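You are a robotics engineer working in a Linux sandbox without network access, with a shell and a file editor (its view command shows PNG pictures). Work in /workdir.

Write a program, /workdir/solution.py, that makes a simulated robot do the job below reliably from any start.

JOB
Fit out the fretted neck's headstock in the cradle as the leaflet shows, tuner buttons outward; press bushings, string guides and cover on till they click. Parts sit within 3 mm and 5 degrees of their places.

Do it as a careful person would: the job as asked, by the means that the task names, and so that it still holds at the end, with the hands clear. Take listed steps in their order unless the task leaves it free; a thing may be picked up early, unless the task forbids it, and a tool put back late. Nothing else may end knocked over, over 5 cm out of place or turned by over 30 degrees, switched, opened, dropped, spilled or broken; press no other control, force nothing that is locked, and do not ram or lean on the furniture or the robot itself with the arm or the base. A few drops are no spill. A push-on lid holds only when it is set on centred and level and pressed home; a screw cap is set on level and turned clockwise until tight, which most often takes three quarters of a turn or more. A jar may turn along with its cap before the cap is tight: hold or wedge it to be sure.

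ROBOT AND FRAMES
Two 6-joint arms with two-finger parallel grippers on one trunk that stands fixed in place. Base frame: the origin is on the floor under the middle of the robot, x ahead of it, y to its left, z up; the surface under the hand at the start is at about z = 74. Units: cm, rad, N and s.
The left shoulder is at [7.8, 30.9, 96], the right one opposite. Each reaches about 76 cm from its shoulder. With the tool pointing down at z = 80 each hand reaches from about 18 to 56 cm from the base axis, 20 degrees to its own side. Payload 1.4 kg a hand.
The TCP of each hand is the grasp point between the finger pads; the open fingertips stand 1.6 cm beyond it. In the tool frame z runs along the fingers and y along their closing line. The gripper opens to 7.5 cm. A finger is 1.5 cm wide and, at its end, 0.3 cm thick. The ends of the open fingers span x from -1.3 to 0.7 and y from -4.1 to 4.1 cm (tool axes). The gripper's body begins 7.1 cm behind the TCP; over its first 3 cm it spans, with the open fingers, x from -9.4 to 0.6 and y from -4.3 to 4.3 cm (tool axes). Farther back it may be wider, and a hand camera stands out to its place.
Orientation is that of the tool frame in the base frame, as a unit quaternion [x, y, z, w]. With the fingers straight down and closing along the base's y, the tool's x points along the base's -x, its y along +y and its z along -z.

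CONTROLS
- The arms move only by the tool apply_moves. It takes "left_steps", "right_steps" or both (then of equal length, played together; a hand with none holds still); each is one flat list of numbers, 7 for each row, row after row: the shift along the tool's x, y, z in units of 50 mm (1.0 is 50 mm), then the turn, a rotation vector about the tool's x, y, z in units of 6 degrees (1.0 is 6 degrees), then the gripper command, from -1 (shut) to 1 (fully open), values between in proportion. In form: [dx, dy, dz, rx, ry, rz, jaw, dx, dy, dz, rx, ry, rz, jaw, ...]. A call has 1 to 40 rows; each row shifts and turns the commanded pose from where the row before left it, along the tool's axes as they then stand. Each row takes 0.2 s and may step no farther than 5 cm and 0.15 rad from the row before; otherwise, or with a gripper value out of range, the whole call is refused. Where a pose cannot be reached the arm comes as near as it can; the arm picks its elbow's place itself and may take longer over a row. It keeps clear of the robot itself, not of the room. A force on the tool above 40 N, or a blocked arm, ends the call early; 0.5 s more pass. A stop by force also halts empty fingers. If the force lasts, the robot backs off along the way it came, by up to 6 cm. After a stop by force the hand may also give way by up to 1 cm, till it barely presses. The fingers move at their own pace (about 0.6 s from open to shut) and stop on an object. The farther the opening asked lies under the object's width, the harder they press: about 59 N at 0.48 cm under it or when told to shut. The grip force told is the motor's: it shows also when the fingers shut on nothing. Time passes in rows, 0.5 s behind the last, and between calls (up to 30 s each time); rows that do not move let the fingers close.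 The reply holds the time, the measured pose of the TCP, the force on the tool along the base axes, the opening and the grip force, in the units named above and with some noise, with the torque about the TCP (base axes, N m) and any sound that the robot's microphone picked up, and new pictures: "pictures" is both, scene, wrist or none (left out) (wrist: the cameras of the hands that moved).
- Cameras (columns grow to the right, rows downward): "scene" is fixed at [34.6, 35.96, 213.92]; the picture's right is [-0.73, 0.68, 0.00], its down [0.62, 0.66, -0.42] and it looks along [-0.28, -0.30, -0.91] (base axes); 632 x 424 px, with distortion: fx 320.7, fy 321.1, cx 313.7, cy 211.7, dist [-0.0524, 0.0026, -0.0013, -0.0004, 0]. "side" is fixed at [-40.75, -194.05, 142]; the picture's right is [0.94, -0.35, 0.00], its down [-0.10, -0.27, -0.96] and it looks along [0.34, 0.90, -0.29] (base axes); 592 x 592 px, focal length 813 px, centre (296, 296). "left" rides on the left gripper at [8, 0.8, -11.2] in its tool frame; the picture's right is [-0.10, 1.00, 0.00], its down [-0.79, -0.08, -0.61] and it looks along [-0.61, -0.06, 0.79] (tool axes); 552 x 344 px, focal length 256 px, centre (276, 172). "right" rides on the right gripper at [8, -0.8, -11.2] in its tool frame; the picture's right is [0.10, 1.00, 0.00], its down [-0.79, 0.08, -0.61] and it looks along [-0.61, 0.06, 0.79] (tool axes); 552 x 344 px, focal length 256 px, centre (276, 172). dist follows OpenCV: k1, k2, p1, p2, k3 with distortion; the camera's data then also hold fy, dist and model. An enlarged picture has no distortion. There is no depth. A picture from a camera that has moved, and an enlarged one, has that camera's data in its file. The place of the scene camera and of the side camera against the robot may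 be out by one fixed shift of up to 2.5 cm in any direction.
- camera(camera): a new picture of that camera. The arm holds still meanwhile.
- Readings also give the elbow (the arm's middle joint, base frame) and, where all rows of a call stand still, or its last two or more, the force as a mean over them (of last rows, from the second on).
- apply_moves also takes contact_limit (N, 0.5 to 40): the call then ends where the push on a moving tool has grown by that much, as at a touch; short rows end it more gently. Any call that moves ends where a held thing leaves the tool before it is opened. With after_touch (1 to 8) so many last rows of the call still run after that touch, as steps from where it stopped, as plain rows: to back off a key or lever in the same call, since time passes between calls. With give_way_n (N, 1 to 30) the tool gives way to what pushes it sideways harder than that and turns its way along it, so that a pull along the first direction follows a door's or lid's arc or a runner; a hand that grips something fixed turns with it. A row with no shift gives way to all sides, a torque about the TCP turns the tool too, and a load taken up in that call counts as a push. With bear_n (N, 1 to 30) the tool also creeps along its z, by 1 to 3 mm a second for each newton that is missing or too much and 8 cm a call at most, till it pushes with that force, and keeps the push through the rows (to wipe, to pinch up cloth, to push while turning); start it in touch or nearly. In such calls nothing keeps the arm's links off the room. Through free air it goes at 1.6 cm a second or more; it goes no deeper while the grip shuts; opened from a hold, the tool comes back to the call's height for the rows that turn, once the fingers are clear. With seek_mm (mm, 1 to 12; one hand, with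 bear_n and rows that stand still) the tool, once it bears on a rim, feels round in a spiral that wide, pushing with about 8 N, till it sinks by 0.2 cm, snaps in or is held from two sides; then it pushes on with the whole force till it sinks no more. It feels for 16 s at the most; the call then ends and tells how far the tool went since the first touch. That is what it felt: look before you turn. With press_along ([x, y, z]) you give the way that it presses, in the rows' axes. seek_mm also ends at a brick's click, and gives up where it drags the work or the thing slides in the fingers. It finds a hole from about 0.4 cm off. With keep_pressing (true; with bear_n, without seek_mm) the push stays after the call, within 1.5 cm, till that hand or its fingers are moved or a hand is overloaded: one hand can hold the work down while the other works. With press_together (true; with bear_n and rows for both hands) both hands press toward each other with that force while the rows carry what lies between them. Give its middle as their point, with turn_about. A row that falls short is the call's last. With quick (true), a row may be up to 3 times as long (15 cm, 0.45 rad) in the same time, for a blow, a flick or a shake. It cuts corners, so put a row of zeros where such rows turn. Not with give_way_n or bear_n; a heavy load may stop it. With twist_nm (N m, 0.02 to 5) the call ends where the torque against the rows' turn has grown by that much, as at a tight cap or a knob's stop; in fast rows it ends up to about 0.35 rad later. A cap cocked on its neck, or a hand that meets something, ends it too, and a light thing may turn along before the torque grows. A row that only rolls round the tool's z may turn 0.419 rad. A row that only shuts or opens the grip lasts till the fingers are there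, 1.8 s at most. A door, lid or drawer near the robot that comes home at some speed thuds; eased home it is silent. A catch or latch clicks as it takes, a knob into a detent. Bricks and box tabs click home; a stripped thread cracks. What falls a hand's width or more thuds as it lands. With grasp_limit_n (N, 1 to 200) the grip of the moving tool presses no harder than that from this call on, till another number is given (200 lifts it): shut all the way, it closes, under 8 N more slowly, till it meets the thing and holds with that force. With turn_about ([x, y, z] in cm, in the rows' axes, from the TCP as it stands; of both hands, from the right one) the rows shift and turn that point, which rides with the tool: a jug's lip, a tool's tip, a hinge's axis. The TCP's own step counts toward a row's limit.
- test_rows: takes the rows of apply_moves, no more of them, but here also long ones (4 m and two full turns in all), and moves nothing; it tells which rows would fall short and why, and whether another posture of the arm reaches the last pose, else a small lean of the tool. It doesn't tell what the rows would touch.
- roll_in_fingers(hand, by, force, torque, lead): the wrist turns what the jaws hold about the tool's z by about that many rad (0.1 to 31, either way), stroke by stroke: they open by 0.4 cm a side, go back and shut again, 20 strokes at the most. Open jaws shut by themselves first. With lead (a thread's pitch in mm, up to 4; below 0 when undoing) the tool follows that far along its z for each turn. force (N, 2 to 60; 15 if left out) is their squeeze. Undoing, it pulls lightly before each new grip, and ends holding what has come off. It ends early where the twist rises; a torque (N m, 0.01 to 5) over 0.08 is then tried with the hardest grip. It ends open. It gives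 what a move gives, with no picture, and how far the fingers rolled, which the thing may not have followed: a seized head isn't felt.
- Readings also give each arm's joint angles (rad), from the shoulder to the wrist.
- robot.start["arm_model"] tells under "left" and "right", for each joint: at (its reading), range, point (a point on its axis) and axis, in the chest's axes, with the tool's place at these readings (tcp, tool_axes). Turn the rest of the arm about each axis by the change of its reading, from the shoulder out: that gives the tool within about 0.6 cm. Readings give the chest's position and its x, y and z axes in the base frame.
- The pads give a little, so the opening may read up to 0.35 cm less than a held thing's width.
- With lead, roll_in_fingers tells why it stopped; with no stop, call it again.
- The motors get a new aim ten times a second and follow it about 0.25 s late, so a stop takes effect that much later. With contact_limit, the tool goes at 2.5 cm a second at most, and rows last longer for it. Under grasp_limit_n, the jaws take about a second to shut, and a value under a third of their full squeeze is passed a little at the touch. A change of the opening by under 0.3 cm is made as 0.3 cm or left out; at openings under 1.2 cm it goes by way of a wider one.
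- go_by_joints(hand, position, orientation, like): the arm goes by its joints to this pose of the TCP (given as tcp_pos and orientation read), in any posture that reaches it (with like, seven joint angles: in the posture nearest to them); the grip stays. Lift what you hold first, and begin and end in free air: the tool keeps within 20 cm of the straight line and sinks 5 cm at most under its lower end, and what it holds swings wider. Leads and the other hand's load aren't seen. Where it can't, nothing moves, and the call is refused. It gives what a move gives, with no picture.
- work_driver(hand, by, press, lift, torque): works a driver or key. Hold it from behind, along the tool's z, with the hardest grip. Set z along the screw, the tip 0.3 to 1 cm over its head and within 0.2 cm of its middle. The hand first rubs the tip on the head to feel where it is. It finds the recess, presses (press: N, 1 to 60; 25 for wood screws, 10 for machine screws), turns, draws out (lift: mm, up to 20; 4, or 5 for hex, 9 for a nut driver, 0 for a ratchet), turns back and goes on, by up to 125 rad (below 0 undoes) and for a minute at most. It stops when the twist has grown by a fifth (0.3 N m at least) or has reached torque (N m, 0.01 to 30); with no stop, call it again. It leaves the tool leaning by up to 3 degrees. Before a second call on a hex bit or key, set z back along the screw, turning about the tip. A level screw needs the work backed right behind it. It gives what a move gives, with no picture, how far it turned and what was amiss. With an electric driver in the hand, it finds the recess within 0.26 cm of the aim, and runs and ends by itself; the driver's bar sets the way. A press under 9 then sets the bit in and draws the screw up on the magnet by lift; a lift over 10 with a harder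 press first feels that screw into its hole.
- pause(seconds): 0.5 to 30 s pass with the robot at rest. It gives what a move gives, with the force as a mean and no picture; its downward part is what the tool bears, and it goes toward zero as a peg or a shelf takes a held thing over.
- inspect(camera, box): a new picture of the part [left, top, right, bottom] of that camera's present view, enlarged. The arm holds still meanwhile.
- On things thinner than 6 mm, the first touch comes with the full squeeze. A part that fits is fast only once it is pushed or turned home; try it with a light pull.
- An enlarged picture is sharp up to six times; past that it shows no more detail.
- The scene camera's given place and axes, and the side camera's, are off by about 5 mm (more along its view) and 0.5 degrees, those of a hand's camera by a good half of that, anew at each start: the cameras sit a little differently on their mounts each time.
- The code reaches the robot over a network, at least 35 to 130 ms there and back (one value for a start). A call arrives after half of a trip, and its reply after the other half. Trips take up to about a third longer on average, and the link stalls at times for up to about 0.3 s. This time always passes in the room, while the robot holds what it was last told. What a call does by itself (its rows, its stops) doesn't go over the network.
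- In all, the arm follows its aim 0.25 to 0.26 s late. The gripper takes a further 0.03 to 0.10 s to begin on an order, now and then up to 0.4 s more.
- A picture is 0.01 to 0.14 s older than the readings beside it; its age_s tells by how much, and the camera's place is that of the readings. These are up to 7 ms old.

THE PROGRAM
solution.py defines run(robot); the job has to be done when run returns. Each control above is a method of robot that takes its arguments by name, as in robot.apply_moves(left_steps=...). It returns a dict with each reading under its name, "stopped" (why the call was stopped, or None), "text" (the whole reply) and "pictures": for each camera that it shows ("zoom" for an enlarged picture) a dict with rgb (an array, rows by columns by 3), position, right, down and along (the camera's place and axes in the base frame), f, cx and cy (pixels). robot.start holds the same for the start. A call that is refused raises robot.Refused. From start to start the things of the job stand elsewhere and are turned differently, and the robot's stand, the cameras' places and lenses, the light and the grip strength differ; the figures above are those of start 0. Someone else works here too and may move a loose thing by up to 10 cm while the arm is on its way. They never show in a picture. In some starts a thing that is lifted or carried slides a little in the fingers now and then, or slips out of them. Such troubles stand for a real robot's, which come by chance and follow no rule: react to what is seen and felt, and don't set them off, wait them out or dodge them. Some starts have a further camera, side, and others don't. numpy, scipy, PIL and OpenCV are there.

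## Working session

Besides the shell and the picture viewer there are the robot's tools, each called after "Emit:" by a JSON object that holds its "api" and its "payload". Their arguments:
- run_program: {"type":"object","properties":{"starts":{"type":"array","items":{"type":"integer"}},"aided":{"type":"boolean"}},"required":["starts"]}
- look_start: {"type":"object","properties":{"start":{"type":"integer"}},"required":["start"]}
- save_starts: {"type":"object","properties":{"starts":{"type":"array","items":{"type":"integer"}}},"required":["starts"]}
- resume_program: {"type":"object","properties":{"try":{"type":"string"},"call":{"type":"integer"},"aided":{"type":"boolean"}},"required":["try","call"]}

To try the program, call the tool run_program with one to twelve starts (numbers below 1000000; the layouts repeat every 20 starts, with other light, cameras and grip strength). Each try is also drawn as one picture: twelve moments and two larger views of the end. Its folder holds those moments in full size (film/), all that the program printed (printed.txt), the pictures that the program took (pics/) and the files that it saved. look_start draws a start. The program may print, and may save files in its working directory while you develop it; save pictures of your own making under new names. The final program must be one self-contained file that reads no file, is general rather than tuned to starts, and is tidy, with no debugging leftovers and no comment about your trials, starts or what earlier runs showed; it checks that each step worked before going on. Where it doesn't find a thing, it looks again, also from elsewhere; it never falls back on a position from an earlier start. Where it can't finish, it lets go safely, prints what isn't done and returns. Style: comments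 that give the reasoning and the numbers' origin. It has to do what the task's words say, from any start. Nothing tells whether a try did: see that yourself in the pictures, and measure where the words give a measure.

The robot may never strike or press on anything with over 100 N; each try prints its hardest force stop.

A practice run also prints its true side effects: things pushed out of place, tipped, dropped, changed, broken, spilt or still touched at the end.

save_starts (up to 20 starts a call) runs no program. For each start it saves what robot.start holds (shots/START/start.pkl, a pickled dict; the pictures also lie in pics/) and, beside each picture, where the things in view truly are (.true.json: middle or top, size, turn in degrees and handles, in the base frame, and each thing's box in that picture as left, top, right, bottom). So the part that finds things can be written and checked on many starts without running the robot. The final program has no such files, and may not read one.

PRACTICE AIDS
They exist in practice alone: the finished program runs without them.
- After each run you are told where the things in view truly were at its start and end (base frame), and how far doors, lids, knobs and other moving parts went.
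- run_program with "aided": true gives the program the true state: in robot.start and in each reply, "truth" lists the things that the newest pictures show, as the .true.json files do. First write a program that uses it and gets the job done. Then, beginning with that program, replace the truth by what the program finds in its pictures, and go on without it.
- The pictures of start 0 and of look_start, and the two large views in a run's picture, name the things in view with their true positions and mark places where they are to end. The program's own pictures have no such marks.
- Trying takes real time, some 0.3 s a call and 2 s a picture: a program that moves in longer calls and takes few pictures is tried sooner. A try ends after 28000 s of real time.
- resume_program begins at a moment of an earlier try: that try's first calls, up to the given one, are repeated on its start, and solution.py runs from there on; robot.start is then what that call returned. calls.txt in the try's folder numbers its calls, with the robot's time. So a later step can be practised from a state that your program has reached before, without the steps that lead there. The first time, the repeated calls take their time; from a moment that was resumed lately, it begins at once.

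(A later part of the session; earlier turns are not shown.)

```bash
cd /workdir && cat src/8_plan.py
```

```text
# --------------------------------------------------------------------------------- planning

class Seat:
    """Where a part belongs: T in the frame of its base.

    travel: how far above this the part first engages.  entry: how deep it must be in to be let go.
    marks: the points of the part that have to be lined up, and within: how closely."""

    def __init__(self, kind, base, T, travel, entry, marks=((0, 0),), within=0.035, clicks=False):
        self.kind, self.base, self.T, self.travel, self.entry = kind, base, T, travel, entry
        self.marks, self.within, self.clicks = level(marks, 0), within, clicks
        self.part, self.clicked, self.presses, self.done = None, False, 0, False

    @property
    def pose(self):
        return self.base.pose @ self.T

    def miss(self, part):
        """How far the part is off: sideways, in height, in tilt and in turn."""
        T = inv(self.pose) @ part.pose
        turn = abs(np.angle(np.exp(1j * self.kind.turns * bearing(T[:, 0])))) / max(self.kind.turns, 1)
        return norm(T[:2, 3]), T[2, 3], angle(T[:3, 2], UP), turn

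    def holds(self, part):
        """The job allows 3 mm and 5 degrees; a part that is truly home is well within that."""
        sideways, height, tilt, turn = self.miss(part)
        ends = apply(inv(self.pose) @ part.pose, self.marks)[:, 2]
        return sideways < 0.22 and abs(height) < 0.17 and max(tilt, turn) < 4.5 * DEG and ends.max() < 0.17 + 0.01 * norm(self.marks)


def alike(kind, T):
    """The poses that look the same as T.  A round part that lies keeps its y axis level."""
    count = kind.turns or (24 if abs(T[2, 2]) > 0.99 else 2)
    return [T @ at(0, 0, 0, 2 * np.pi * i / count) for i in range(count)]


def closings(P, hold):
    """Headings of the tool at which the pads close level on this hold of a part at P."""
    if hold.axis is None and abs(P[2, 2]) > 0.9:
        return np.arange(24) * 15 * DEG
    axis = unit(np.cross(UP, P[:3, 2]) if hold.axis is None else P[:3, :3] @ hold.axis)
    return bearing(axis) + np.array([-90, 90] if abs(axis[2]) < 0.45 else []) * DEG


def tip_corner(R):
    """The lowest point of the fingertips, between the fingers, in the tool's frame."""
    return np.array([np.interp(R[2, 0], (-0.08, 0.08), (TIP_FRONT, TIP_BACK)), 0, TIP_Z])


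def grasp(kind, P, hold, yaw, pitch):
    """The tool's pose for this hold.  Leaning fingers take the part near their lowest corner."""
    R, point = tool_axes(yaw, pitch), apply(P, hold.point)
    if kind is NECK:                                  # the pads meet it as the hold says, however it is tilted
        axis = P[:3, :3] @ hold.axis
        R = swing(axis * [1, 1, 0], axis) @ R
    depth = min(hold.depth, point[2] - apply(P, kind.shape.corners)[:, 2].min() - 0.08)
    corner = tip_corner(R)
    x = (TIP_FRONT + TIP_BACK) / 2 + 0.3 * np.clip(pitch / (35 * DEG), -1, 1)
    return pose(R, point - R @ [x, 0, TIP_Z + (depth - R[2, 0] * (x - corner[0])) / R[2, 2]])


def canonical(kind, hold, G):
    """The tool's pose in a part's frame; a round part is spun so that the closing line is along y."""
    return G if kind.turns or hold.rough else at(0, 0, 0, np.pi / 2 - bearing(G[:, 1 if hold.axis is None else 0])) @ G


Way = collections.namedtuple('Way', 'cost part arm hold yaw pitch opening goal')


class Planner:
    """Chooses the arm, the grasp and the goal for a part, by way of the bench if it must be taken anew."""

    REGRASP = 4.0                                     # on the scale of Arm.strain, where 1 is a slightly awkward pose

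    def __init__(self, scene):
        self.scene, self.rooms, self.failures = scene, {}, []

    def shun(self):
        """Notes that the last errand came to nothing, so that the next try is made otherwise."""
        self.failures += filter(None, [self.scene.errand])

    def awkwardness(self, arm, poses, strict=True):
        """Upright fingers are best: past 35 degrees the camera comes close to the bench and sees little."""
        lean = np.arccos(np.clip(-poses[..., 2, 2], -1, 1))
        cost = arm.strain(poses, 0.1 if strict else 0.03) + 1.8 * lean ** 2 + 25 * np.maximum(lean - 36 * DEG, 0)
        for T in (T for other, T in self.failures if other is arm):           # within some 3 cm and 20 degrees
            turn = np.sum((poses[..., :3, :3] - T[:3, :3]) ** 2, (-1, -2)) / 2
            cost += 3 * np.exp(-np.sum((poses[..., :2, 3] - T[:2, 3]) ** 2, -1) / 9 - turn / 0.12)
        return np.where(lean < (56 if strict else 62) * DEG, cost + 8 * abs(poses[..., 2, 1]), np.inf)

    def ending(self, arm, kind, poses):
        """The cost of tool poses at which a part is let go.  A guide's knob hides its pin from a camera within 33 degrees of its axis."""
        slope = np.arccos(poses[..., 2, :3] @ unit(arm.lens[:3, 3] - TIP_Z * UP))
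        return self.awkwardness(arm, poses) + (kind is GUIDE) * 6 * np.maximum(33 * DEG - slope, 0)

    def crowding(self, arm, T, width, part, P=None):
        """A cost for little room round the fingers, or for the trunk in the camera's way.  The part counts only if it lies at P."""
        key = (arm.side, round(width, 2), P is None, T.round(2).tobytes())
        if key not in self.rooms:
            room = self.scene.room(arm, T, width, skip=[part], limit=0.45, planning=True)
            for shape, F in arm.fingers(T, width) if P is not None else []:
                room = gap(shape, F, part.shape, P, room)
            blind = TRUNK.solids[0].hides(apply(raised(T, 4), [arm.lens[:3, 3]]), T[:3, 3], 0.5)[0]
            self.rooms[key] = 8 * (0.45 - room) + 6 * blind if room > 0.02 else np.inf
        return self.rooms[key]

    def grasps(self, kind, P, holds=None):
        """All (hold, yaw, pitch) for a part at P, the tool's poses, and these in the part's frame."""
        choices = [(hold, yaw, pitch * DEG) for hold in holds or kind.holds for yaw in closings(P, hold) for pitch in range(-40, 46, 5)]
        tools = np.array([grasp(kind, P, *choice) for choice in choices]).reshape(-1, 4, 4)
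        relative = np.array([canonical(kind, choice[0], inv(P) @ T) for choice, T in zip(choices, tools)]).reshape(-1, 4, 4)
        return choices, tools, relative

    def cheapest(self, part, P, goals, extra=0.0, holds=None):
        """The best clear way from P to one of the goal poses (where the part is let go), or None."""
        choices, tools, relative = self.grasps(part.kind, P, holds)
        if not choices:
            return None
        ends, holding = np.array(goals) @ relative[:, None], np.array([choice[0].cost for choice in choices])
        costs = np.array([(self.awkwardness(arm, tools) + holding)[:, None] + self.ending(arm, part.kind, ends) + extra
                          for arm in self.scene.arms])
        best, found = Way(np.inf, *[None] * 7), 0
        for a, i, j in zip(*np.unravel_index(np.argsort(costs, axis=None), costs.shape)):
            if costs[a, i, j] >= best.cost or found > 30:
                break
            arm, hold = self.scene.arms[a], choices[i][0]
            cost, opening = min((self.crowding(arm, tools[i], hold.width + play, part, P), hold.width + play) for play in (1.0, 0.5))
            if cost < np.inf:
                cost += costs[a, i, j] + self.crowding(arm, ends[i, j], hold.width + 0.6, part) / 2
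                found += cost < np.inf
                if cost < best.cost:
                    best = Way(cost, part, arm, *choices[i], opening, j)
        return best if best.cost < np.inf else None

    def free_places(self, part):
        """A few points on the open bench that both arms reach, far from everything else."""
        scene = self.scene
        grid = np.mgrid[BENCH_X[0]:BENCH_X[1] - 5:1.5, BOARD_HALF + 4:BENCH_Y[1] - 5:1.5].reshape(2, -1).T
        points = apply(scene.cradle.T, level(grid, 0))
        points = points[np.max([norm(points[:, :2] - arm.foot[:2], axis=1) for arm in scene.arms], 0) < 62]
        room = np.full(len(points), 7.0)
        for thing in scene.things:
            if thing is not part:
                local = apply(inv(thing.pose), points + UP)
                room = np.min([room] + [solid.distance(local) for solid in thing.shape.solids], 0)
        score = room - 0.08 * np.max([norm(points[:, :2] - arm.foot[:2], axis=1) for arm in scene.arms], 0)
        score[room < part.shape.radius + 1] = -np.inf
        places = []
        while len(places) < 4 and score.max() > -np.inf:
            places.append(points[score.argmax()])
            score[norm(points - places[-1], axis=1) < 7] = -np.inf
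        return places

    def stopovers(self, part):
        """Poses on the open bench (rests x spots) that the part can be laid down in."""
        if part is self.scene.neck:
            return self.scene.berth[None, None]
        spots = np.array([at(*place, yaw * DEG) for place in self.free_places(part) for yaw in range(0, 360, 20)])
        if not len(spots):
            raise Setback('no room on the bench')
        return spots @ np.array(part.kind.rests)[:, None]

    def seat_goals(self, seats):
        """(seat, pose in its base's frame) for all that a part may take, and the poses at which it can be let go."""
        goals = [(seat, T) for seat in seats for T in alike(seat.kind, seat.T)]
        return goals, [raised(seat.base.pose @ T, seat.travel - seat.entry) for seat, T in goals]

    def plan(self, parts, seats):
        """The next move as a Way whose goal is (seat, pose), or (None, pose) for a stop on the bench."""
        self.rooms = {}
        goals, poses = self.seat_goals(seats)
        direct = min(filter(None, (self.cheapest(part, part.pose, poses) for part in parts)), key=lambda way: way.cost, default=None)
        ways = [direct._replace(goal=goals[direct.goal])] if direct else []
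        if parts[0].kind.rests and not (direct and direct.cost < self.REGRASP + 4):
            ways += filter(None, (self.detour(part, poses) for part in parts))
            ways = ways or list(filter(None, map(self.clearing, parts)))
        if not ways:
            raise Setback(f'no grasp for a {parts[0].kind.name}')
        return min(ways, key=lambda way: way.cost)

    def detour(self, part, finals):
        """The best way to a pose on the bench from which the part can then go to its seat."""
        kind, stops, onward = part.kind, self.stopovers(part), []
        for rank, poses in enumerate(stops):
            choices, tools, relative = self.grasps(kind, poses[0])
            tools = (poses @ inv(poses[0]))[:, None] @ tools
            costs = [self.awkwardness(arm, tools) + self.ending(arm, kind, np.array(finals) @ relative[:, None]).min(1)
                     + [choice[0].cost for choice in choices] for arm in self.scene.arms]
            # A stop with no way on is still a step toward one that has.
            onward += list(np.minimum(np.min(costs, axis=(0, 2)), 20) + 0.2 * rank)
        stops, onward = stops.reshape(-1, 4, 4), np.array(onward)
        goals = np.concatenate([stops] if kind.turns == 1 else [stops, stops @ at(0, 0, 0, np.pi)])
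        for _ in range(6):
            way = self.cheapest(part, part.pose, goals, self.REGRASP + np.resize(onward, len(goals)))
            if way is None:
                return None
            i = way.goal % len(stops)
            further = self.cheapest(part, stops[i], finals)
            actual = min(further.cost if further else np.inf, 20)
            surprise, onward[i] = actual - onward[i], actual
            if surprise < 4:
                break
        return way._replace(cost=way.cost + surprise, goal=(None, goals[way.goal]))

    def clearing(self, part):
        """A way to take a part that lies against something however the fingers fit, and lay it in the open as it is."""
        P, corners, holds = part.pose, apply(part.pose, part.shape.corners), []
        for yaw in np.arange(0, 180, 12) * DEG:
            axis, across = rot(yaw * UP)[:, :2].T
            extent = (corners - part.place) @ axis
            for shift in (-0.35, 0, 0.35):
                point = part.place + (extent.min() + extent.max()) / 2 * axis + shift * across
                holds.append(Hold(apply(inv(P), point), axis @ P[:3, :3], np.ptp(extent), 0.4, 2 * abs(shift), rough=True))
        goals = [at(*place, turn * DEG) @ part.kind.set_down(P[:3, :3]) for place in self.free_places(part) for turn in (-45, 0, 45)]
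        way = self.cheapest(part, P, goals, holds=holds) if goals else None
        return way and way._replace(goal=(None, goals[way.goal]))

    def placing(self, arm, poses):
        """Which of these poses the part in the hand is best let go at.  It never sits quite as planned, so the limits are wider."""
        tools = np.array(poses) @ inv(arm.held.T)
        costs = self.awkwardness(arm, tools, strict=False)
        for i in np.argsort(costs)[:40]:
            room = self.scene.room(arm, tools[i], arm.width + 0.6, limit=0.45, planning=True)
            costs[i] += 4 * (0.45 - room) - 100 if room > -0.12 else np.inf
        if costs.min() > 0:
            raise Setback(f'the {arm.held.kind.name} cannot be set down as it is held')
        return costs.argmin()

    def pressing(self, part, point, opening, favourite):
        """An arm and the tool's axes for bearing down with the fingertips on this point."""
        self.rooms = {}
        axes = [tool_axes(yaw * DEG, pitch * DEG) for yaw in range(-120, 121, 10) for pitch in range(5, 46, 5)]
        tools = np.array([pose(R, point - R @ tip_corner(R)) for R in axes])
        best = (np.inf,)
        for arm in self.scene.arms:
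            costs = self.awkwardness(arm, tools)
            costs += 0.5 * np.array([norm(unrot(R.T @ arm.tool[:3, :3])) for R in axes]) if arm is favourite else 2.5
            for i in np.argsort(costs)[:25]:
                if costs[i] < best[0]:
                    best = min(best, (costs[i] + self.crowding(arm, raised(tools[i], 0.2), opening, part), arm.side, i))
        if best[0] == np.inf:
            raise Setback(f'no way to press on the {part.kind.name}')
        return self.scene.arms[best[1] == 'right'], axes[best[2]]
```

```bash
cd /workdir && cat src/9a_hands.py src/9b_job.py
```

```text
# --------------------------------------------------------------------------------- handling

def slip(part, shift, turn):
    """Covariance for a held part that has slid between the pads, which keep it from moving across them."""
    hold = part.hold
    spin = scatter(np.eye(4), hold.point, np.r_[0, 0, 0, turn * hold.rounded])
    turn = turn * min(1, 5 / part.shape.radius)
    return scatter(part.T, hold.point, [shift, shift / 5, shift, turn / 3, turn, turn / 3]) + spin


def withdrawn(T, part, width, spare):
    """The tool drawn up from T till both fingertips are that far above the part; the fingers stay in their planes."""
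    lowest = apply(T, tip_corner(T))[2] - abs(T[2, 1]) * width / 2
    way = UP - T[2, 1] * T[:3, 1]
    return pose(T[:3, :3], T[:3, 3] + way / way[2] * (apply(part.pose, part.shape.corners)[:, 2].max() + spare - lowest))


class Hands:
    """Takes parts up, sets them down, and fits and presses them under the eyes of both cameras."""

    def __init__(self, scene, survey, planner):
        self.scene, self.survey, self.planner = scene, survey, planner

    # --- taking and leaving

    def pick(self, way):
        scene, arm, part, hold = self.scene, way.arm, way.part, way.hold

        def target():
            yaws = closings(part.pose, hold)
            if not len(yaws):
                raise Setback(f'the {part.kind.name} lies otherwise than it seemed')
            return grasp(part.kind, part.pose, hold, yaws[np.cos(yaws - way.yaw).argmax()], way.pitch)
        arm.grip(way.opening)
        scene.travel(arm, withdrawn(target(), part, way.opening, 3))
        self.survey.confirm(arm, part, closely=True)
        arm.move(withdrawn(target(), part, way.opening, 0.4), within=0.2)
        self.survey.confirm(arm, part)
        arm.move(target(), free=False)
        for attempt in range(4):
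            self.survey.confirm(arm, part)
            pads = apply(inv(target()) @ part.pose, [hold.point])
            miss = (apply(target(), pads) - apply(arm.tool, pads))[0]
            if abs(miss[2]) < max(0.3 * hold.depth, 0.09) * (1 + attempt / 3) and norm(miss[:2]) < 0.14 * (1 + attempt / 3):
                break
            if norm(miss) > 0.8 or attempt == 3:
                raise Setback(f'the fingers did not get round the {part.kind.name}', part.place)
            arm.creep(lambda: arm.correction(target(), pads), pads, 0.1)
        if part is scene.neck and part.pose[2, 3] < BENCH_Z + 0.3:
            scene.berth = part.pose
        arm.grip(0)
        if not (0.1 if hold.rough else hold.width - 0.55) < arm.width < hold.width + 0.35:
            arm.grip(way.opening)
            raise Setback(f'the fingers missed the {part.kind.name}', part.place)
        # The pads have centred the part and squared it up.
        T = inv(arm.tool) @ part.pose
        axis, onto = (T[:3, 2], [1, 0, 1]) if hold.axis is None else (T[:3, :3] @ hold.axis, [0, 1, 0])
        R = swing(axis, axis * onto) @ T[:3, :3]
        T = inv(canonical(part.kind, hold, inv(pose(R, apply(T, hold.point) * [1, 0, 1] - R @ hold.point))))
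        part.hold, arm.held = hold, part
        part.put(T, np.zeros((6, 6)), arm)
        part.loosen(slip(part, 0.15, 5 * DEG))
        arm.move(raised(arm.tool, 1.5), pace=0.5, free=False)
        if not hold.rough:
            self.check_held(arm)

    def check_held(self, arm, views=()):
        """Measures how the part sits in the fingers.  Returns whether every picture showed it."""
        scene, part = self.scene, arm.held
        if not views and part is scene.neck:
            views = [scene.watching(scene.other(arm), apply(part.pose, UP), 10)]
        views = views or [scene.picture(arm, part.place, part.shape.radius + 1)]
        part.loosen(slip(part, 0.04, 2 * DEG))
        if any(fit.count and (fit.support < 0.45 or fit.surprise > 4) for fit in (scene.fit(view, part) for view in views)):
            self.follow_slide(part, views)
        seen = [scene.measure(view, part) for view in views]
        if seen[0] is False or part is scene.neck and False in seen:
            raise Setback(f'the {part.kind.name} is not in the fingers as it was', part.place)
        return all(seen)

    def follow_slide(self, part, views):
        """Tries the ways in which a part can slide and swing between the pads, and takes one that fits clearly better."""
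        scene, T, P = self.scene, part.T, self.scene.belief.P
        point, down = apply(T, part.hold.point), unit(-part.holder.tool[2, :3] * [1, 0, 1])
        swings = [rot(turn * DEG * min(1, 5 / part.shape.radius) * Y) for turn in (0, -9, 9, -18, 18)]
        tries = [(pose(R, point + slide * down - R @ point) @ T, 1) for slide in np.arange(-1, 6) * 0.3 for R in swings] + [(T, 3)]
        best = scene.support(views, part) + 0.17, T, P            # chance alone gains up to 0.13
        for part.T, wide in tries:
            scene.belief.P = P.copy()
            part.loosen(slip(part, 0.14 * wide, 5 * DEG * wide))
            best = max(best, (scene.support(views, part), part.T, scene.belief.P), key=lambda entry: entry[0])
        _, part.T, scene.belief.P = best

    def let_go(self, arm, base=None):
        """Opens the fingers as far as their room allows, and lifts them clear of the part."""
        part, arm.held = arm.held, None
        narrow, wide = (self.scene.room(arm, arm.tool, arm.width + play, [part], 0.4, planning=True) for play in (0.8, 1.5))
        T = inv(base.pose) @ part.pose if base else part.pose
        part.put(T, doubt(T, np.zeros(3), 0.1, 0.15, *[4 * DEG / max(part.shape.radius, 2)] * 2), base)
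        arm.grip(arm.width + (1.5 if wide > narrow - 0.03 else 0.8))
        arm.move(withdrawn(arm.tool, part, arm.width, 1.5), pace=0.7, free=False)

    def put_down(self, arm, P):
        """Sets the held part on the bench at P."""
        part = arm.held
        self.scene.travel(arm, raised(P, 2.0) @ inv(part.T), within=0.3)
        with contextlib.suppress(Setback):            # however it sits in the fingers, it has to be set down
            self.check_held(arm)
        arm.move(raised(P, 0.35) @ inv(part.T), pace=0.5, within=0.2)
        arm.push(arm.toward(raised(arm.tool, P[2, 3] - part.pose[2, 3] - 0.25)), 0.5, apply(part.T, part.kind.balance))
        P = pose(P[:3, :3], np.r_[part.pose[:2, 3], P[2, 3]])
        self.let_go(arm)
        part.put(P, doubt(P, part.kind.balance, 0.3, 0.04, 2 * DEG, 5 * DEG))

    def abandon(self, arm):
        """Lets go of a part that can't be laid down well: over the open bench if possible, as low as it will go."""
        scene, part = self.scene, arm.held
        for place in self.planner.free_places(part):
            if scene.reach(arm, at(*place - part.place + 5 * UP) @ arm.tool):
                break
        drop = next(h for h in np.arange(0, 60, 0.2) if scene.room(arm, raised(arm.tool, -h), arm.width) < 0.3)
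        arm.move(raised(arm.tool, -drop), pace=0.4, free=False)
        self.let_go(arm)

    # --- fitting

    def watch(self, worker, T, marks, spent=()):
        """Brings the other hand's camera to where it sees these points from a second side, with the worker's tool at T.

        Returns its line of sight; those that are spent have been tried and are avoided."""
        scene, point = self.scene, marks.mean(0)
        arm = scene.other(worker)
        poses, costs = scene.viewpoints(arm, point, (25, 30, 36, 43), range(-25, 66, 10))
        poses, costs = np.concatenate([poses, [arm.tool]]), np.r_[0.5 * costs + 1, 0 if scene.in_sight(arm, point) else np.inf]
        eyes = (poses @ arm.lens)[:, :3, 3]
        distance = norm(point - eyes, axis=1)
        rays = (point - eyes) / distance[:, None]
        parallax = np.arccos(abs(rays @ unit(point - worker.camera[:3, 3])))
        costs += 6 * np.maximum(60 * DEG - parallax, 0) + 3 * abs(np.arccos(-rays[:, 2]) - 55 * DEG) + 0.08 * distance
        costs += sum(4 * (rays @ ray > np.cos(15 * DEG)) for ray in spent)
        screens = worker.fingers(T) + [(HAND_BODY, T), (ROOM, scene.cradle.T)]
        screens += [(t.shape, t.pose) for t in scene.parts if t is not worker.held and 1 < norm((t.place - point)[:2]) < 9]
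        for mark in marks:
            hidden = np.zeros(len(eyes), bool)
            for shape, T in screens:
                local, eye = apply(inv(T), eyes), apply(inv(T), mark)
                for solid in shape.solids:
                    hidden |= solid.hides(local, eye, -0.05)
            costs += 6 * hidden / len(marks)
        scene.go_best([(arm, poses, costs)], make_way=False)
        return unit(point - arm.camera[:3, 3])

    def view_seat(self, arm, worker, seat, part):
        """A picture of a part and its seat, in which the base and the parts already on it have been measured."""
        scene = self.scene
        middle, radius = (apply(seat.pose, seat.travel * UP) + apply(part.pose, UP)) / 2, max(2.6, part.shape.radius + 0.5)
        if part is scene.neck:
            middle, radius = (part.place, 12) if arm is worker else (middle, 6.5)
        view = scene.picture(arm, middle, radius)
        if scene.measure(view, seat.base) is False:
            arm.arrive(arm.q, jolt=1.0)
            scene.measure(view, seat.base)
        for other in scene.parts:
            if other is not part and other.holder and norm((other.place - middle)[:2]) < radius - 1:
                scene.measure(view, other)
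        return view

    def observe(self, worker, seat):
        """Both cameras measure the held part against its seat.  Returns whether both saw it."""
        return self.check_held(worker, [self.view_seat(arm, worker, seat, worker.held) for arm in (worker, self.scene.other(worker))])

    def aim(self, arm, target, marks, within, look):
        """Lines the tool up so that the shoulder alone, turning on, takes it to target().

        The joints stick and slip by millimetres; with one joint moving, that can't put the tool off sideways."""
        def wanted():
            change = arm.correction(target(), marks())
            slope = -arm.motion(marks())[:, 2, 1].mean()
            change[1] -= np.clip(change[1], 0.1 / slope, 0.7 / slope)
            return change
        for attempt in range(5):
            look()
            if not arm.creep(wanted, marks(), within * (1 + 0.25 * attempt)):
                return

    def insert(self, arm, seat, goal):
        """Brings the held part into its seat and lets it go; goal is its pose on the seat's base."""
        scene, part = self.scene, arm.held
        marks = lambda: apply(part.T, seat.marks)
        above = lambda height: raised(seat.base.pose @ goal, height) @ inv(part.T)
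        height, home = lambda: seat.miss(part)[1], seat.travel - seat.entry
        look = lambda: self.observe(arm, seat)

        def push(change, force, wiggle):              # at the pads, since the neck would tip between them
            arm.push(change, force, apply(part.T, part.hold.point), wiggle)
            look()
        corners = part.shape.corners
        foot = min(norm(corners[corners[:, 2] < 0.3, :2], axis=1).max(), 1.5)
        sights = lathe(*[(foot, z) for z in (0.1, 0.35, 0.6, 0.85)], sides=4)
        clicks, spent = arm.clicks, []
        ledge = seat.travel                           # the height at which the part is next likely to catch
        scene.travel(arm, above(ledge + 1.3), within=0.4)
        for attempt in range(6):
            for _ in range(3 if attempt in (0, 2, 4) and ledge == seat.travel else 0):
                spent.append(self.watch(arm, above(ledge + 0.2), apply(above(ledge + 0.2) @ part.T, sights), spent))
                if look():
                    break
            arm.move(above(ledge + 0.35), pace=0.5, within=0.2, free=ledge == seat.travel)
            self.aim(arm, lambda: above(ledge - 0.03), marks, seat.within, look)
            for wiggle in (0, 0.008, 0.016):
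                if height() > ledge - 0.15:
                    push(arm.correction(above(ledge - 0.3), marks()) * [0, 1, 0, 0, 0, 0], 2.0, wiggle)
            wiggle, passed = 0.0, height() <= ledge - 0.15
            while passed and height() > home + 0.06 and wiggle < 0.02:
                before = height()
                push(arm.toward(above(max(before - 0.9, -0.1))), 4.0, wiggle)
                wiggle += 0.008 * (height() > before - 0.1)
            if height() < min(home + 0.25, seat.travel - 0.15):
                break
            ledge = height() if passed else ledge
            arm.move(raised(arm.tool, 0.7 if ledge == seat.travel else 0.3), pace=0.5, free=False)
        else:
            raise Setback(f'the {part.kind.name} did not go in')
        for _ in range(4 * (part.kind is NUT)):       # its slot is open at the ends, so that nothing centres it
            if arm.creep(lambda: arm.correction(above(height()), marks()) * [0, 0, 0, 1, 1, 1], marks(), 0.07):
                look()
        seat.part, seat.clicked, seat.presses = part, arm.clicks > clicks, 0
        self.let_go(arm, seat.base)

    def press(self, seat, favourite):
        """Bears down on a part that stands in its seat, harder and harder, till it clicks.  Returns the arm."""
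        scene, part = self.scene, seat.part
        top = part.shape.corners[:, 2].max() * UP
        opening = 2 * POST_RADIUS + 0.25 if part.kind is BUSHING else 0.3          # astride the post
        arm, R = self.planner.pressing(part, apply(seat.pose, top), opening, favourite)
        corner, clicks = tip_corner(R), arm.clicks
        above = lambda height: pose(R, apply(part.pose, top) + height * UP - R @ corner)
        miss = lambda: apply(part.pose, top) - apply(arm.tool, corner)
        post = max(seat.travel - seat.miss(part)[1] - top[2], 0.0)
        brim = 0.7 * part.shape.corners[:, 1].max()   # from farther out the fingertips would slip off
        arm.grip(opening)
        scene.travel(arm, above(post + 1.2), within=0.4)
        self.watch(arm, above(post + 0.2), apply(part.pose, ring(0.6, top[2] - 0.3, sides=8)))

        def look():
            scene.measure(scene.picture(arm, apply(arm.tool, corner), 2.6), Fingers(arm))
            scene.measure(self.view_seat(arm, arm, seat, part), part)
        for eye in scene.arms:
            scene.measure(self.view_seat(eye, arm, seat, part), part)
        arm.move(above(post + 0.35), pace=0.5, within=0.2)
        self.aim(arm, lambda: above(post), lambda: [corner], 0.06, look)
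        arm.push(arm.correction(above(post - 0.2), [corner]) * [0, 1, 0, 0, 0, 0], 1.0, corner)
        if miss()[2] < -0.15:
            arm.push(arm.toward(raised(arm.tool, miss()[2] - 0.2)), 2.0, corner)
        with contextlib.suppress(Halt):               # at some 30 N the robot counts the arm as blocked
            for force in (14, 20, 25, 30, 35):
                if arm.clicks == clicks and norm(miss()[:2]) < brim:
                    seat.presses += force == 20
                    arm.bear(force, corner)
        arm.relax()
        seat.clicked = arm.clicks > clicks
        arm.move(raised(arm.tool, 3), pace=0.7, free=False)
        return arm


# ---------------------------------------------------------------------------------- the job

class Job:
    """The leaflet's steps, in its order."""

    MOVES, PATIENCE = 200, 24                         # in all, and with no gain; a smooth job takes some 40

    def __init__(self, robot):
        self.scene = Scene(robot)
        self.survey, self.planner = Survey(self.scene), Planner(self.scene)
        self.hands = Hands(self.scene, self.survey, self.planner)
        self.seats, self.worker = [], self.scene.arms[0]
        self.doubts = []                              # places where something was amiss

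    def prepare(self):
        scene, survey = self.scene, self.survey
        survey.find_fixtures()
        survey.calibrate()
        survey.search(lambda: False)
        cradle, neck = scene.cradle, scene.neck
        pocket, posts = PLATE_TOP - BOARD_TOP, BOARD_TOP + POST_TOP - NECK_SEAT
        corners = oblong(span(0, TUNER_HALF), span(0, TUNER_HALF), 0)[:, :2]
        # A machine head's button points along its y, so that the far row is turned by half a turn.
        self.seats = [Seat(TUNER, cradle, at(x, y, BOARD_TOP, np.pi * (y < 0)), pocket, pocket, corners, 0.05) for x, y in POSTS]
        self.seats.append(Seat(NECK, cradle, at(0, 0, NECK_SEAT), posts, posts - 0.05, POSTS + [(SADDLE_FRONT, 0)], 0.07))
        self.seats += [Seat(BUSHING, neck, at(x, y, HEAD_TOP - SLEEVE_TOP), posts - HEAD_TOP + SLEEVE_TOP, 1.0, clicks=True)
                       for x, y in POSTS]
        self.seats += [Seat(GUIDE, neck, at(GUIDE_X, y, HEAD_TOP - PIN_TOP), PIN_TOP, 0.45, clicks=True) for y in span(0, GUIDE_Y)]
        self.seats.append(Seat(COVER, neck, at(RECESS_X, 0, HEAD_TOP - TAB_TOP), TAB_TOP, 0.3,
                               [(x, 0) for x in span(0, TAB_HALF_X)], clicks=True))
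        slot = FRETBOARD_TOP - SLOT_FLOOR
        # The fingertips reach the fretboard before the nut is down; it sinks the rest by itself.
        self.seats.append(Seat(NUT, neck, at(SLOT_X, 0, SLOT_FLOOR), slot, slot - 0.2, [(0, y) for y in span(0, NUT_HALF_Y)]))

    def loose(self, kind):
        return [thing for thing in self.scene.things if thing.kind is kind and thing.holder is None]

    def attempt(self, action, *arguments):
        """Runs an action and returns whether it went well."""
        self.scene.errand = None
        try:
            action(*arguments)
        except (Setback, Halt, self.scene.robot.Refused) as setback:
            print('Setback:', setback)
            self.planner.shun()
            self.doubts.append(getattr(setback, 'place', None))
            return False
        return True

    def work(self):
        """Goes on with the first step that is not done, and looks each step over before the next."""
        step, idle = None, 0
        for _ in range(self.MOVES):
            left = [seat for seat in self.seats if not seat.done]
            kind = left[0].kind if left else None
            if any(arm.held for arm in self.scene.arms):
                well = False
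            elif not self.seats:
                well = self.attempt(self.prepare)
            elif step and step is not kind:
                kind, step = step, None
                well = self.attempt(self.review, kind)
            elif left:
                step = kind
                well = self.attempt(self.advance, kind, [seat for seat in left if seat.kind is kind])
            else:
                return
            if not well:
                self.recover(kind)
            idle = 0 if sum(not seat.done for seat in self.seats) < len(left) else idle + 1
            if idle > self.PATIENCE:
                return

    def advance(self, kind, seats):
        """One move: presses a part that waits for it, or brings a part to its seat or a step nearer."""
        hands, planner = self.hands, self.planner
        for seat in seats:
            if seat.part and seat.clicks:
                self.worker = hands.press(seat, self.worker)
                if not seat.clicked:
                    planner.shun()
            if seat.part:
                return self.check(seat)
        if not any(self.survey.search(lambda: self.loose(kind), afresh) for afresh in (False, True)):
            raise Setback(f'no {kind.name} is to be seen')
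        way = planner.plan(self.loose(kind), seats)
        arm = self.worker = way.arm
        hands.pick(way)
        seat, goal = way.goal
        if seat is None:
            return hands.put_down(arm, goal)
        goals, poses = planner.seat_goals(seats)
        seat, goal = goals[planner.placing(arm, poses)]
        hands.insert(arm, seat, goal)
        self.check(seat)

    def check(self, seat):
        """Looks at a part that has just been left in its seat: from where the cameras are, and in doubt from new sides."""
        if not self.judge(seat, [self.hands.view_seat(arm, self.worker, seat, seat.part) for arm in self.scene.arms], final=False):
            self.review(seat.kind)
        if not seat.part:
            raise Setback(f'the {seat.kind.name} is not in its seat', seat.pose[:3, 3])

    def judge(self, seat, views, final=True):
        """Whether a seat is done or holds a part that waits to be pressed.  If not, and that is final, it counts as empty."""
        scene = self.scene
        part = seat.part = seat.part or scene.add(seat.kind, seat.pose, np.zeros((6, 6)))
        seen = self.survey.sound(seat, part, views) > seat.kind.proof
        sideways, height, tilt, _ = seat.miss(part)
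        # A click proves a push fit.  If none was heard, a part that five hard pushes leave flush counts as home.
        seat.done = seat.clicked or seen and seat.holds(part) and (not seat.clicks or seat.presses >= 5)
        waits = seen and seat.clicks and seat.presses < 6 and sideways < 0.25 and height < seat.travel - 0.1 and tilt < 15 * DEG
        if final and not (seat.done or waits):
            seat.part = None
            if seen:
                part.put(part.pose, doubt(part.pose, np.zeros(3), 0.3, 0.1, *[4 * DEG / max(part.shape.radius, 2)] * 2))
            else:
                scene.lose(part)
        return seat.done or waits

    def review(self, kind):
        """Looks afresh, from two sides, at the seats of one kind that no click has proved."""
        scene = self.scene
        seats = [seat for seat in self.seats if seat.kind is kind and not seat.clicked and (seat.part or kind is not NECK)]
        if not seats:
            return
        eyes, middle = [], apply(seats[0].base.pose, np.mean([seat.T[:3, 3] for seat in seats], 0) + UP)
        heel = apply(scene.neck.pose, [SADDLE_FRONT - 2, 0, 1.5]), 50, 0
        # A picture counts only while its arm stays put, so each arm takes one, when both are in place.
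        for arm, (point, slope, heading) in zip(scene.arms, [(middle, 40, -50), heel if kind is NECK else (middle, 40, 50)]):
            with contextlib.suppress(Setback):
                eyes.append((scene.face(point, [arm], 28, slope * DEG, heading * DEG, make_way=not eyes), point))
        if not eyes:
            raise Setback(f'no place to look at the {kind.name} from')
        views = [scene.picture(arm, point, 7.5) for arm, point in eyes]
        for view in views:
            scene.measure(view, seats[0].base)
        for seat in seats:
            # A loose part that lies over a seat would pass for one that is in it.
            if seat.part or all(norm((part.pose - seat.pose)[:2, 3]) > 1 for part in self.loose(kind)):
                self.judge(seat, views)

    def free_hand(self, arm):
        """Lifts a hand off the work and sets down what it holds."""
        scene, part = self.scene, arm.held
        arm.relax()
        if part and arm.width < 0.1:
            self.doubts.append(part.place)
            arm.held = None
            scene.lose(part)
        if arm.tool[2, 3] < BENCH_Z + 9:
            if scene.apart(arm, raised(arm.tool, 3)) < 1.5:
                scene.park(scene.other(arm))
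            with contextlib.suppress(Setback):
                arm.move(raised(arm.tool, 3), pace=0.5, free=False)
        if arm.held:
            try:
                stops = self.planner.stopovers(part).reshape(-1, 4, 4)
                self.hands.put_down(arm, stops[self.planner.placing(arm, stops)])
            except Setback:
                if part is scene.neck:
                    raise
                self.hands.abandon(arm)
                self.doubts.append(part.place)

    def recover(self, kind):
        """Frees the hands and brings what is known up to date: the large things, the seats, the places in doubt."""
        scene = self.scene
        for arm in scene.arms:
            self.attempt(self.free_hand, arm)
        if not self.seats or any(arm.held for arm in scene.arms):
            return
        for thing in self.loose(NECK) + self.loose(BLOCK):
            self.attempt(self.survey.follow_up, thing)
        for step in {kind, TUNER if kind is NECK and scene.neck.pose[2, 3] < BENCH_Z + 1 else kind}:
            self.attempt(self.review, step)
        places, self.doubts = [place for place in self.doubts if place is not None], []
        for place in places:
            self.attempt(self.survey.scan, np.r_[place[:2], BENCH_Z + 1], 12)

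    def leave(self):
        """Lets go of everything, swings both arms away, and says what is not done."""
        for arm in self.scene.arms:
            self.attempt(self.free_hand, arm)
            if arm.held:
                self.attempt(self.hands.abandon, arm)
        for arm in self.scene.arms:
            self.attempt(self.scene.park, arm)
        left = collections.Counter(seat.kind.name for seat in self.seats if not seat.done)
        if not self.seats:
            print('Not done: the cradle and the neck were not found.')
        elif left:
            print('Not done:', ', '.join(f'{count} x {name}' for name, count in left.items()))
        else:
            print('All parts are fitted.')


def run(robot):
    job = Job(robot)
    job.work()
    job.leave()
```

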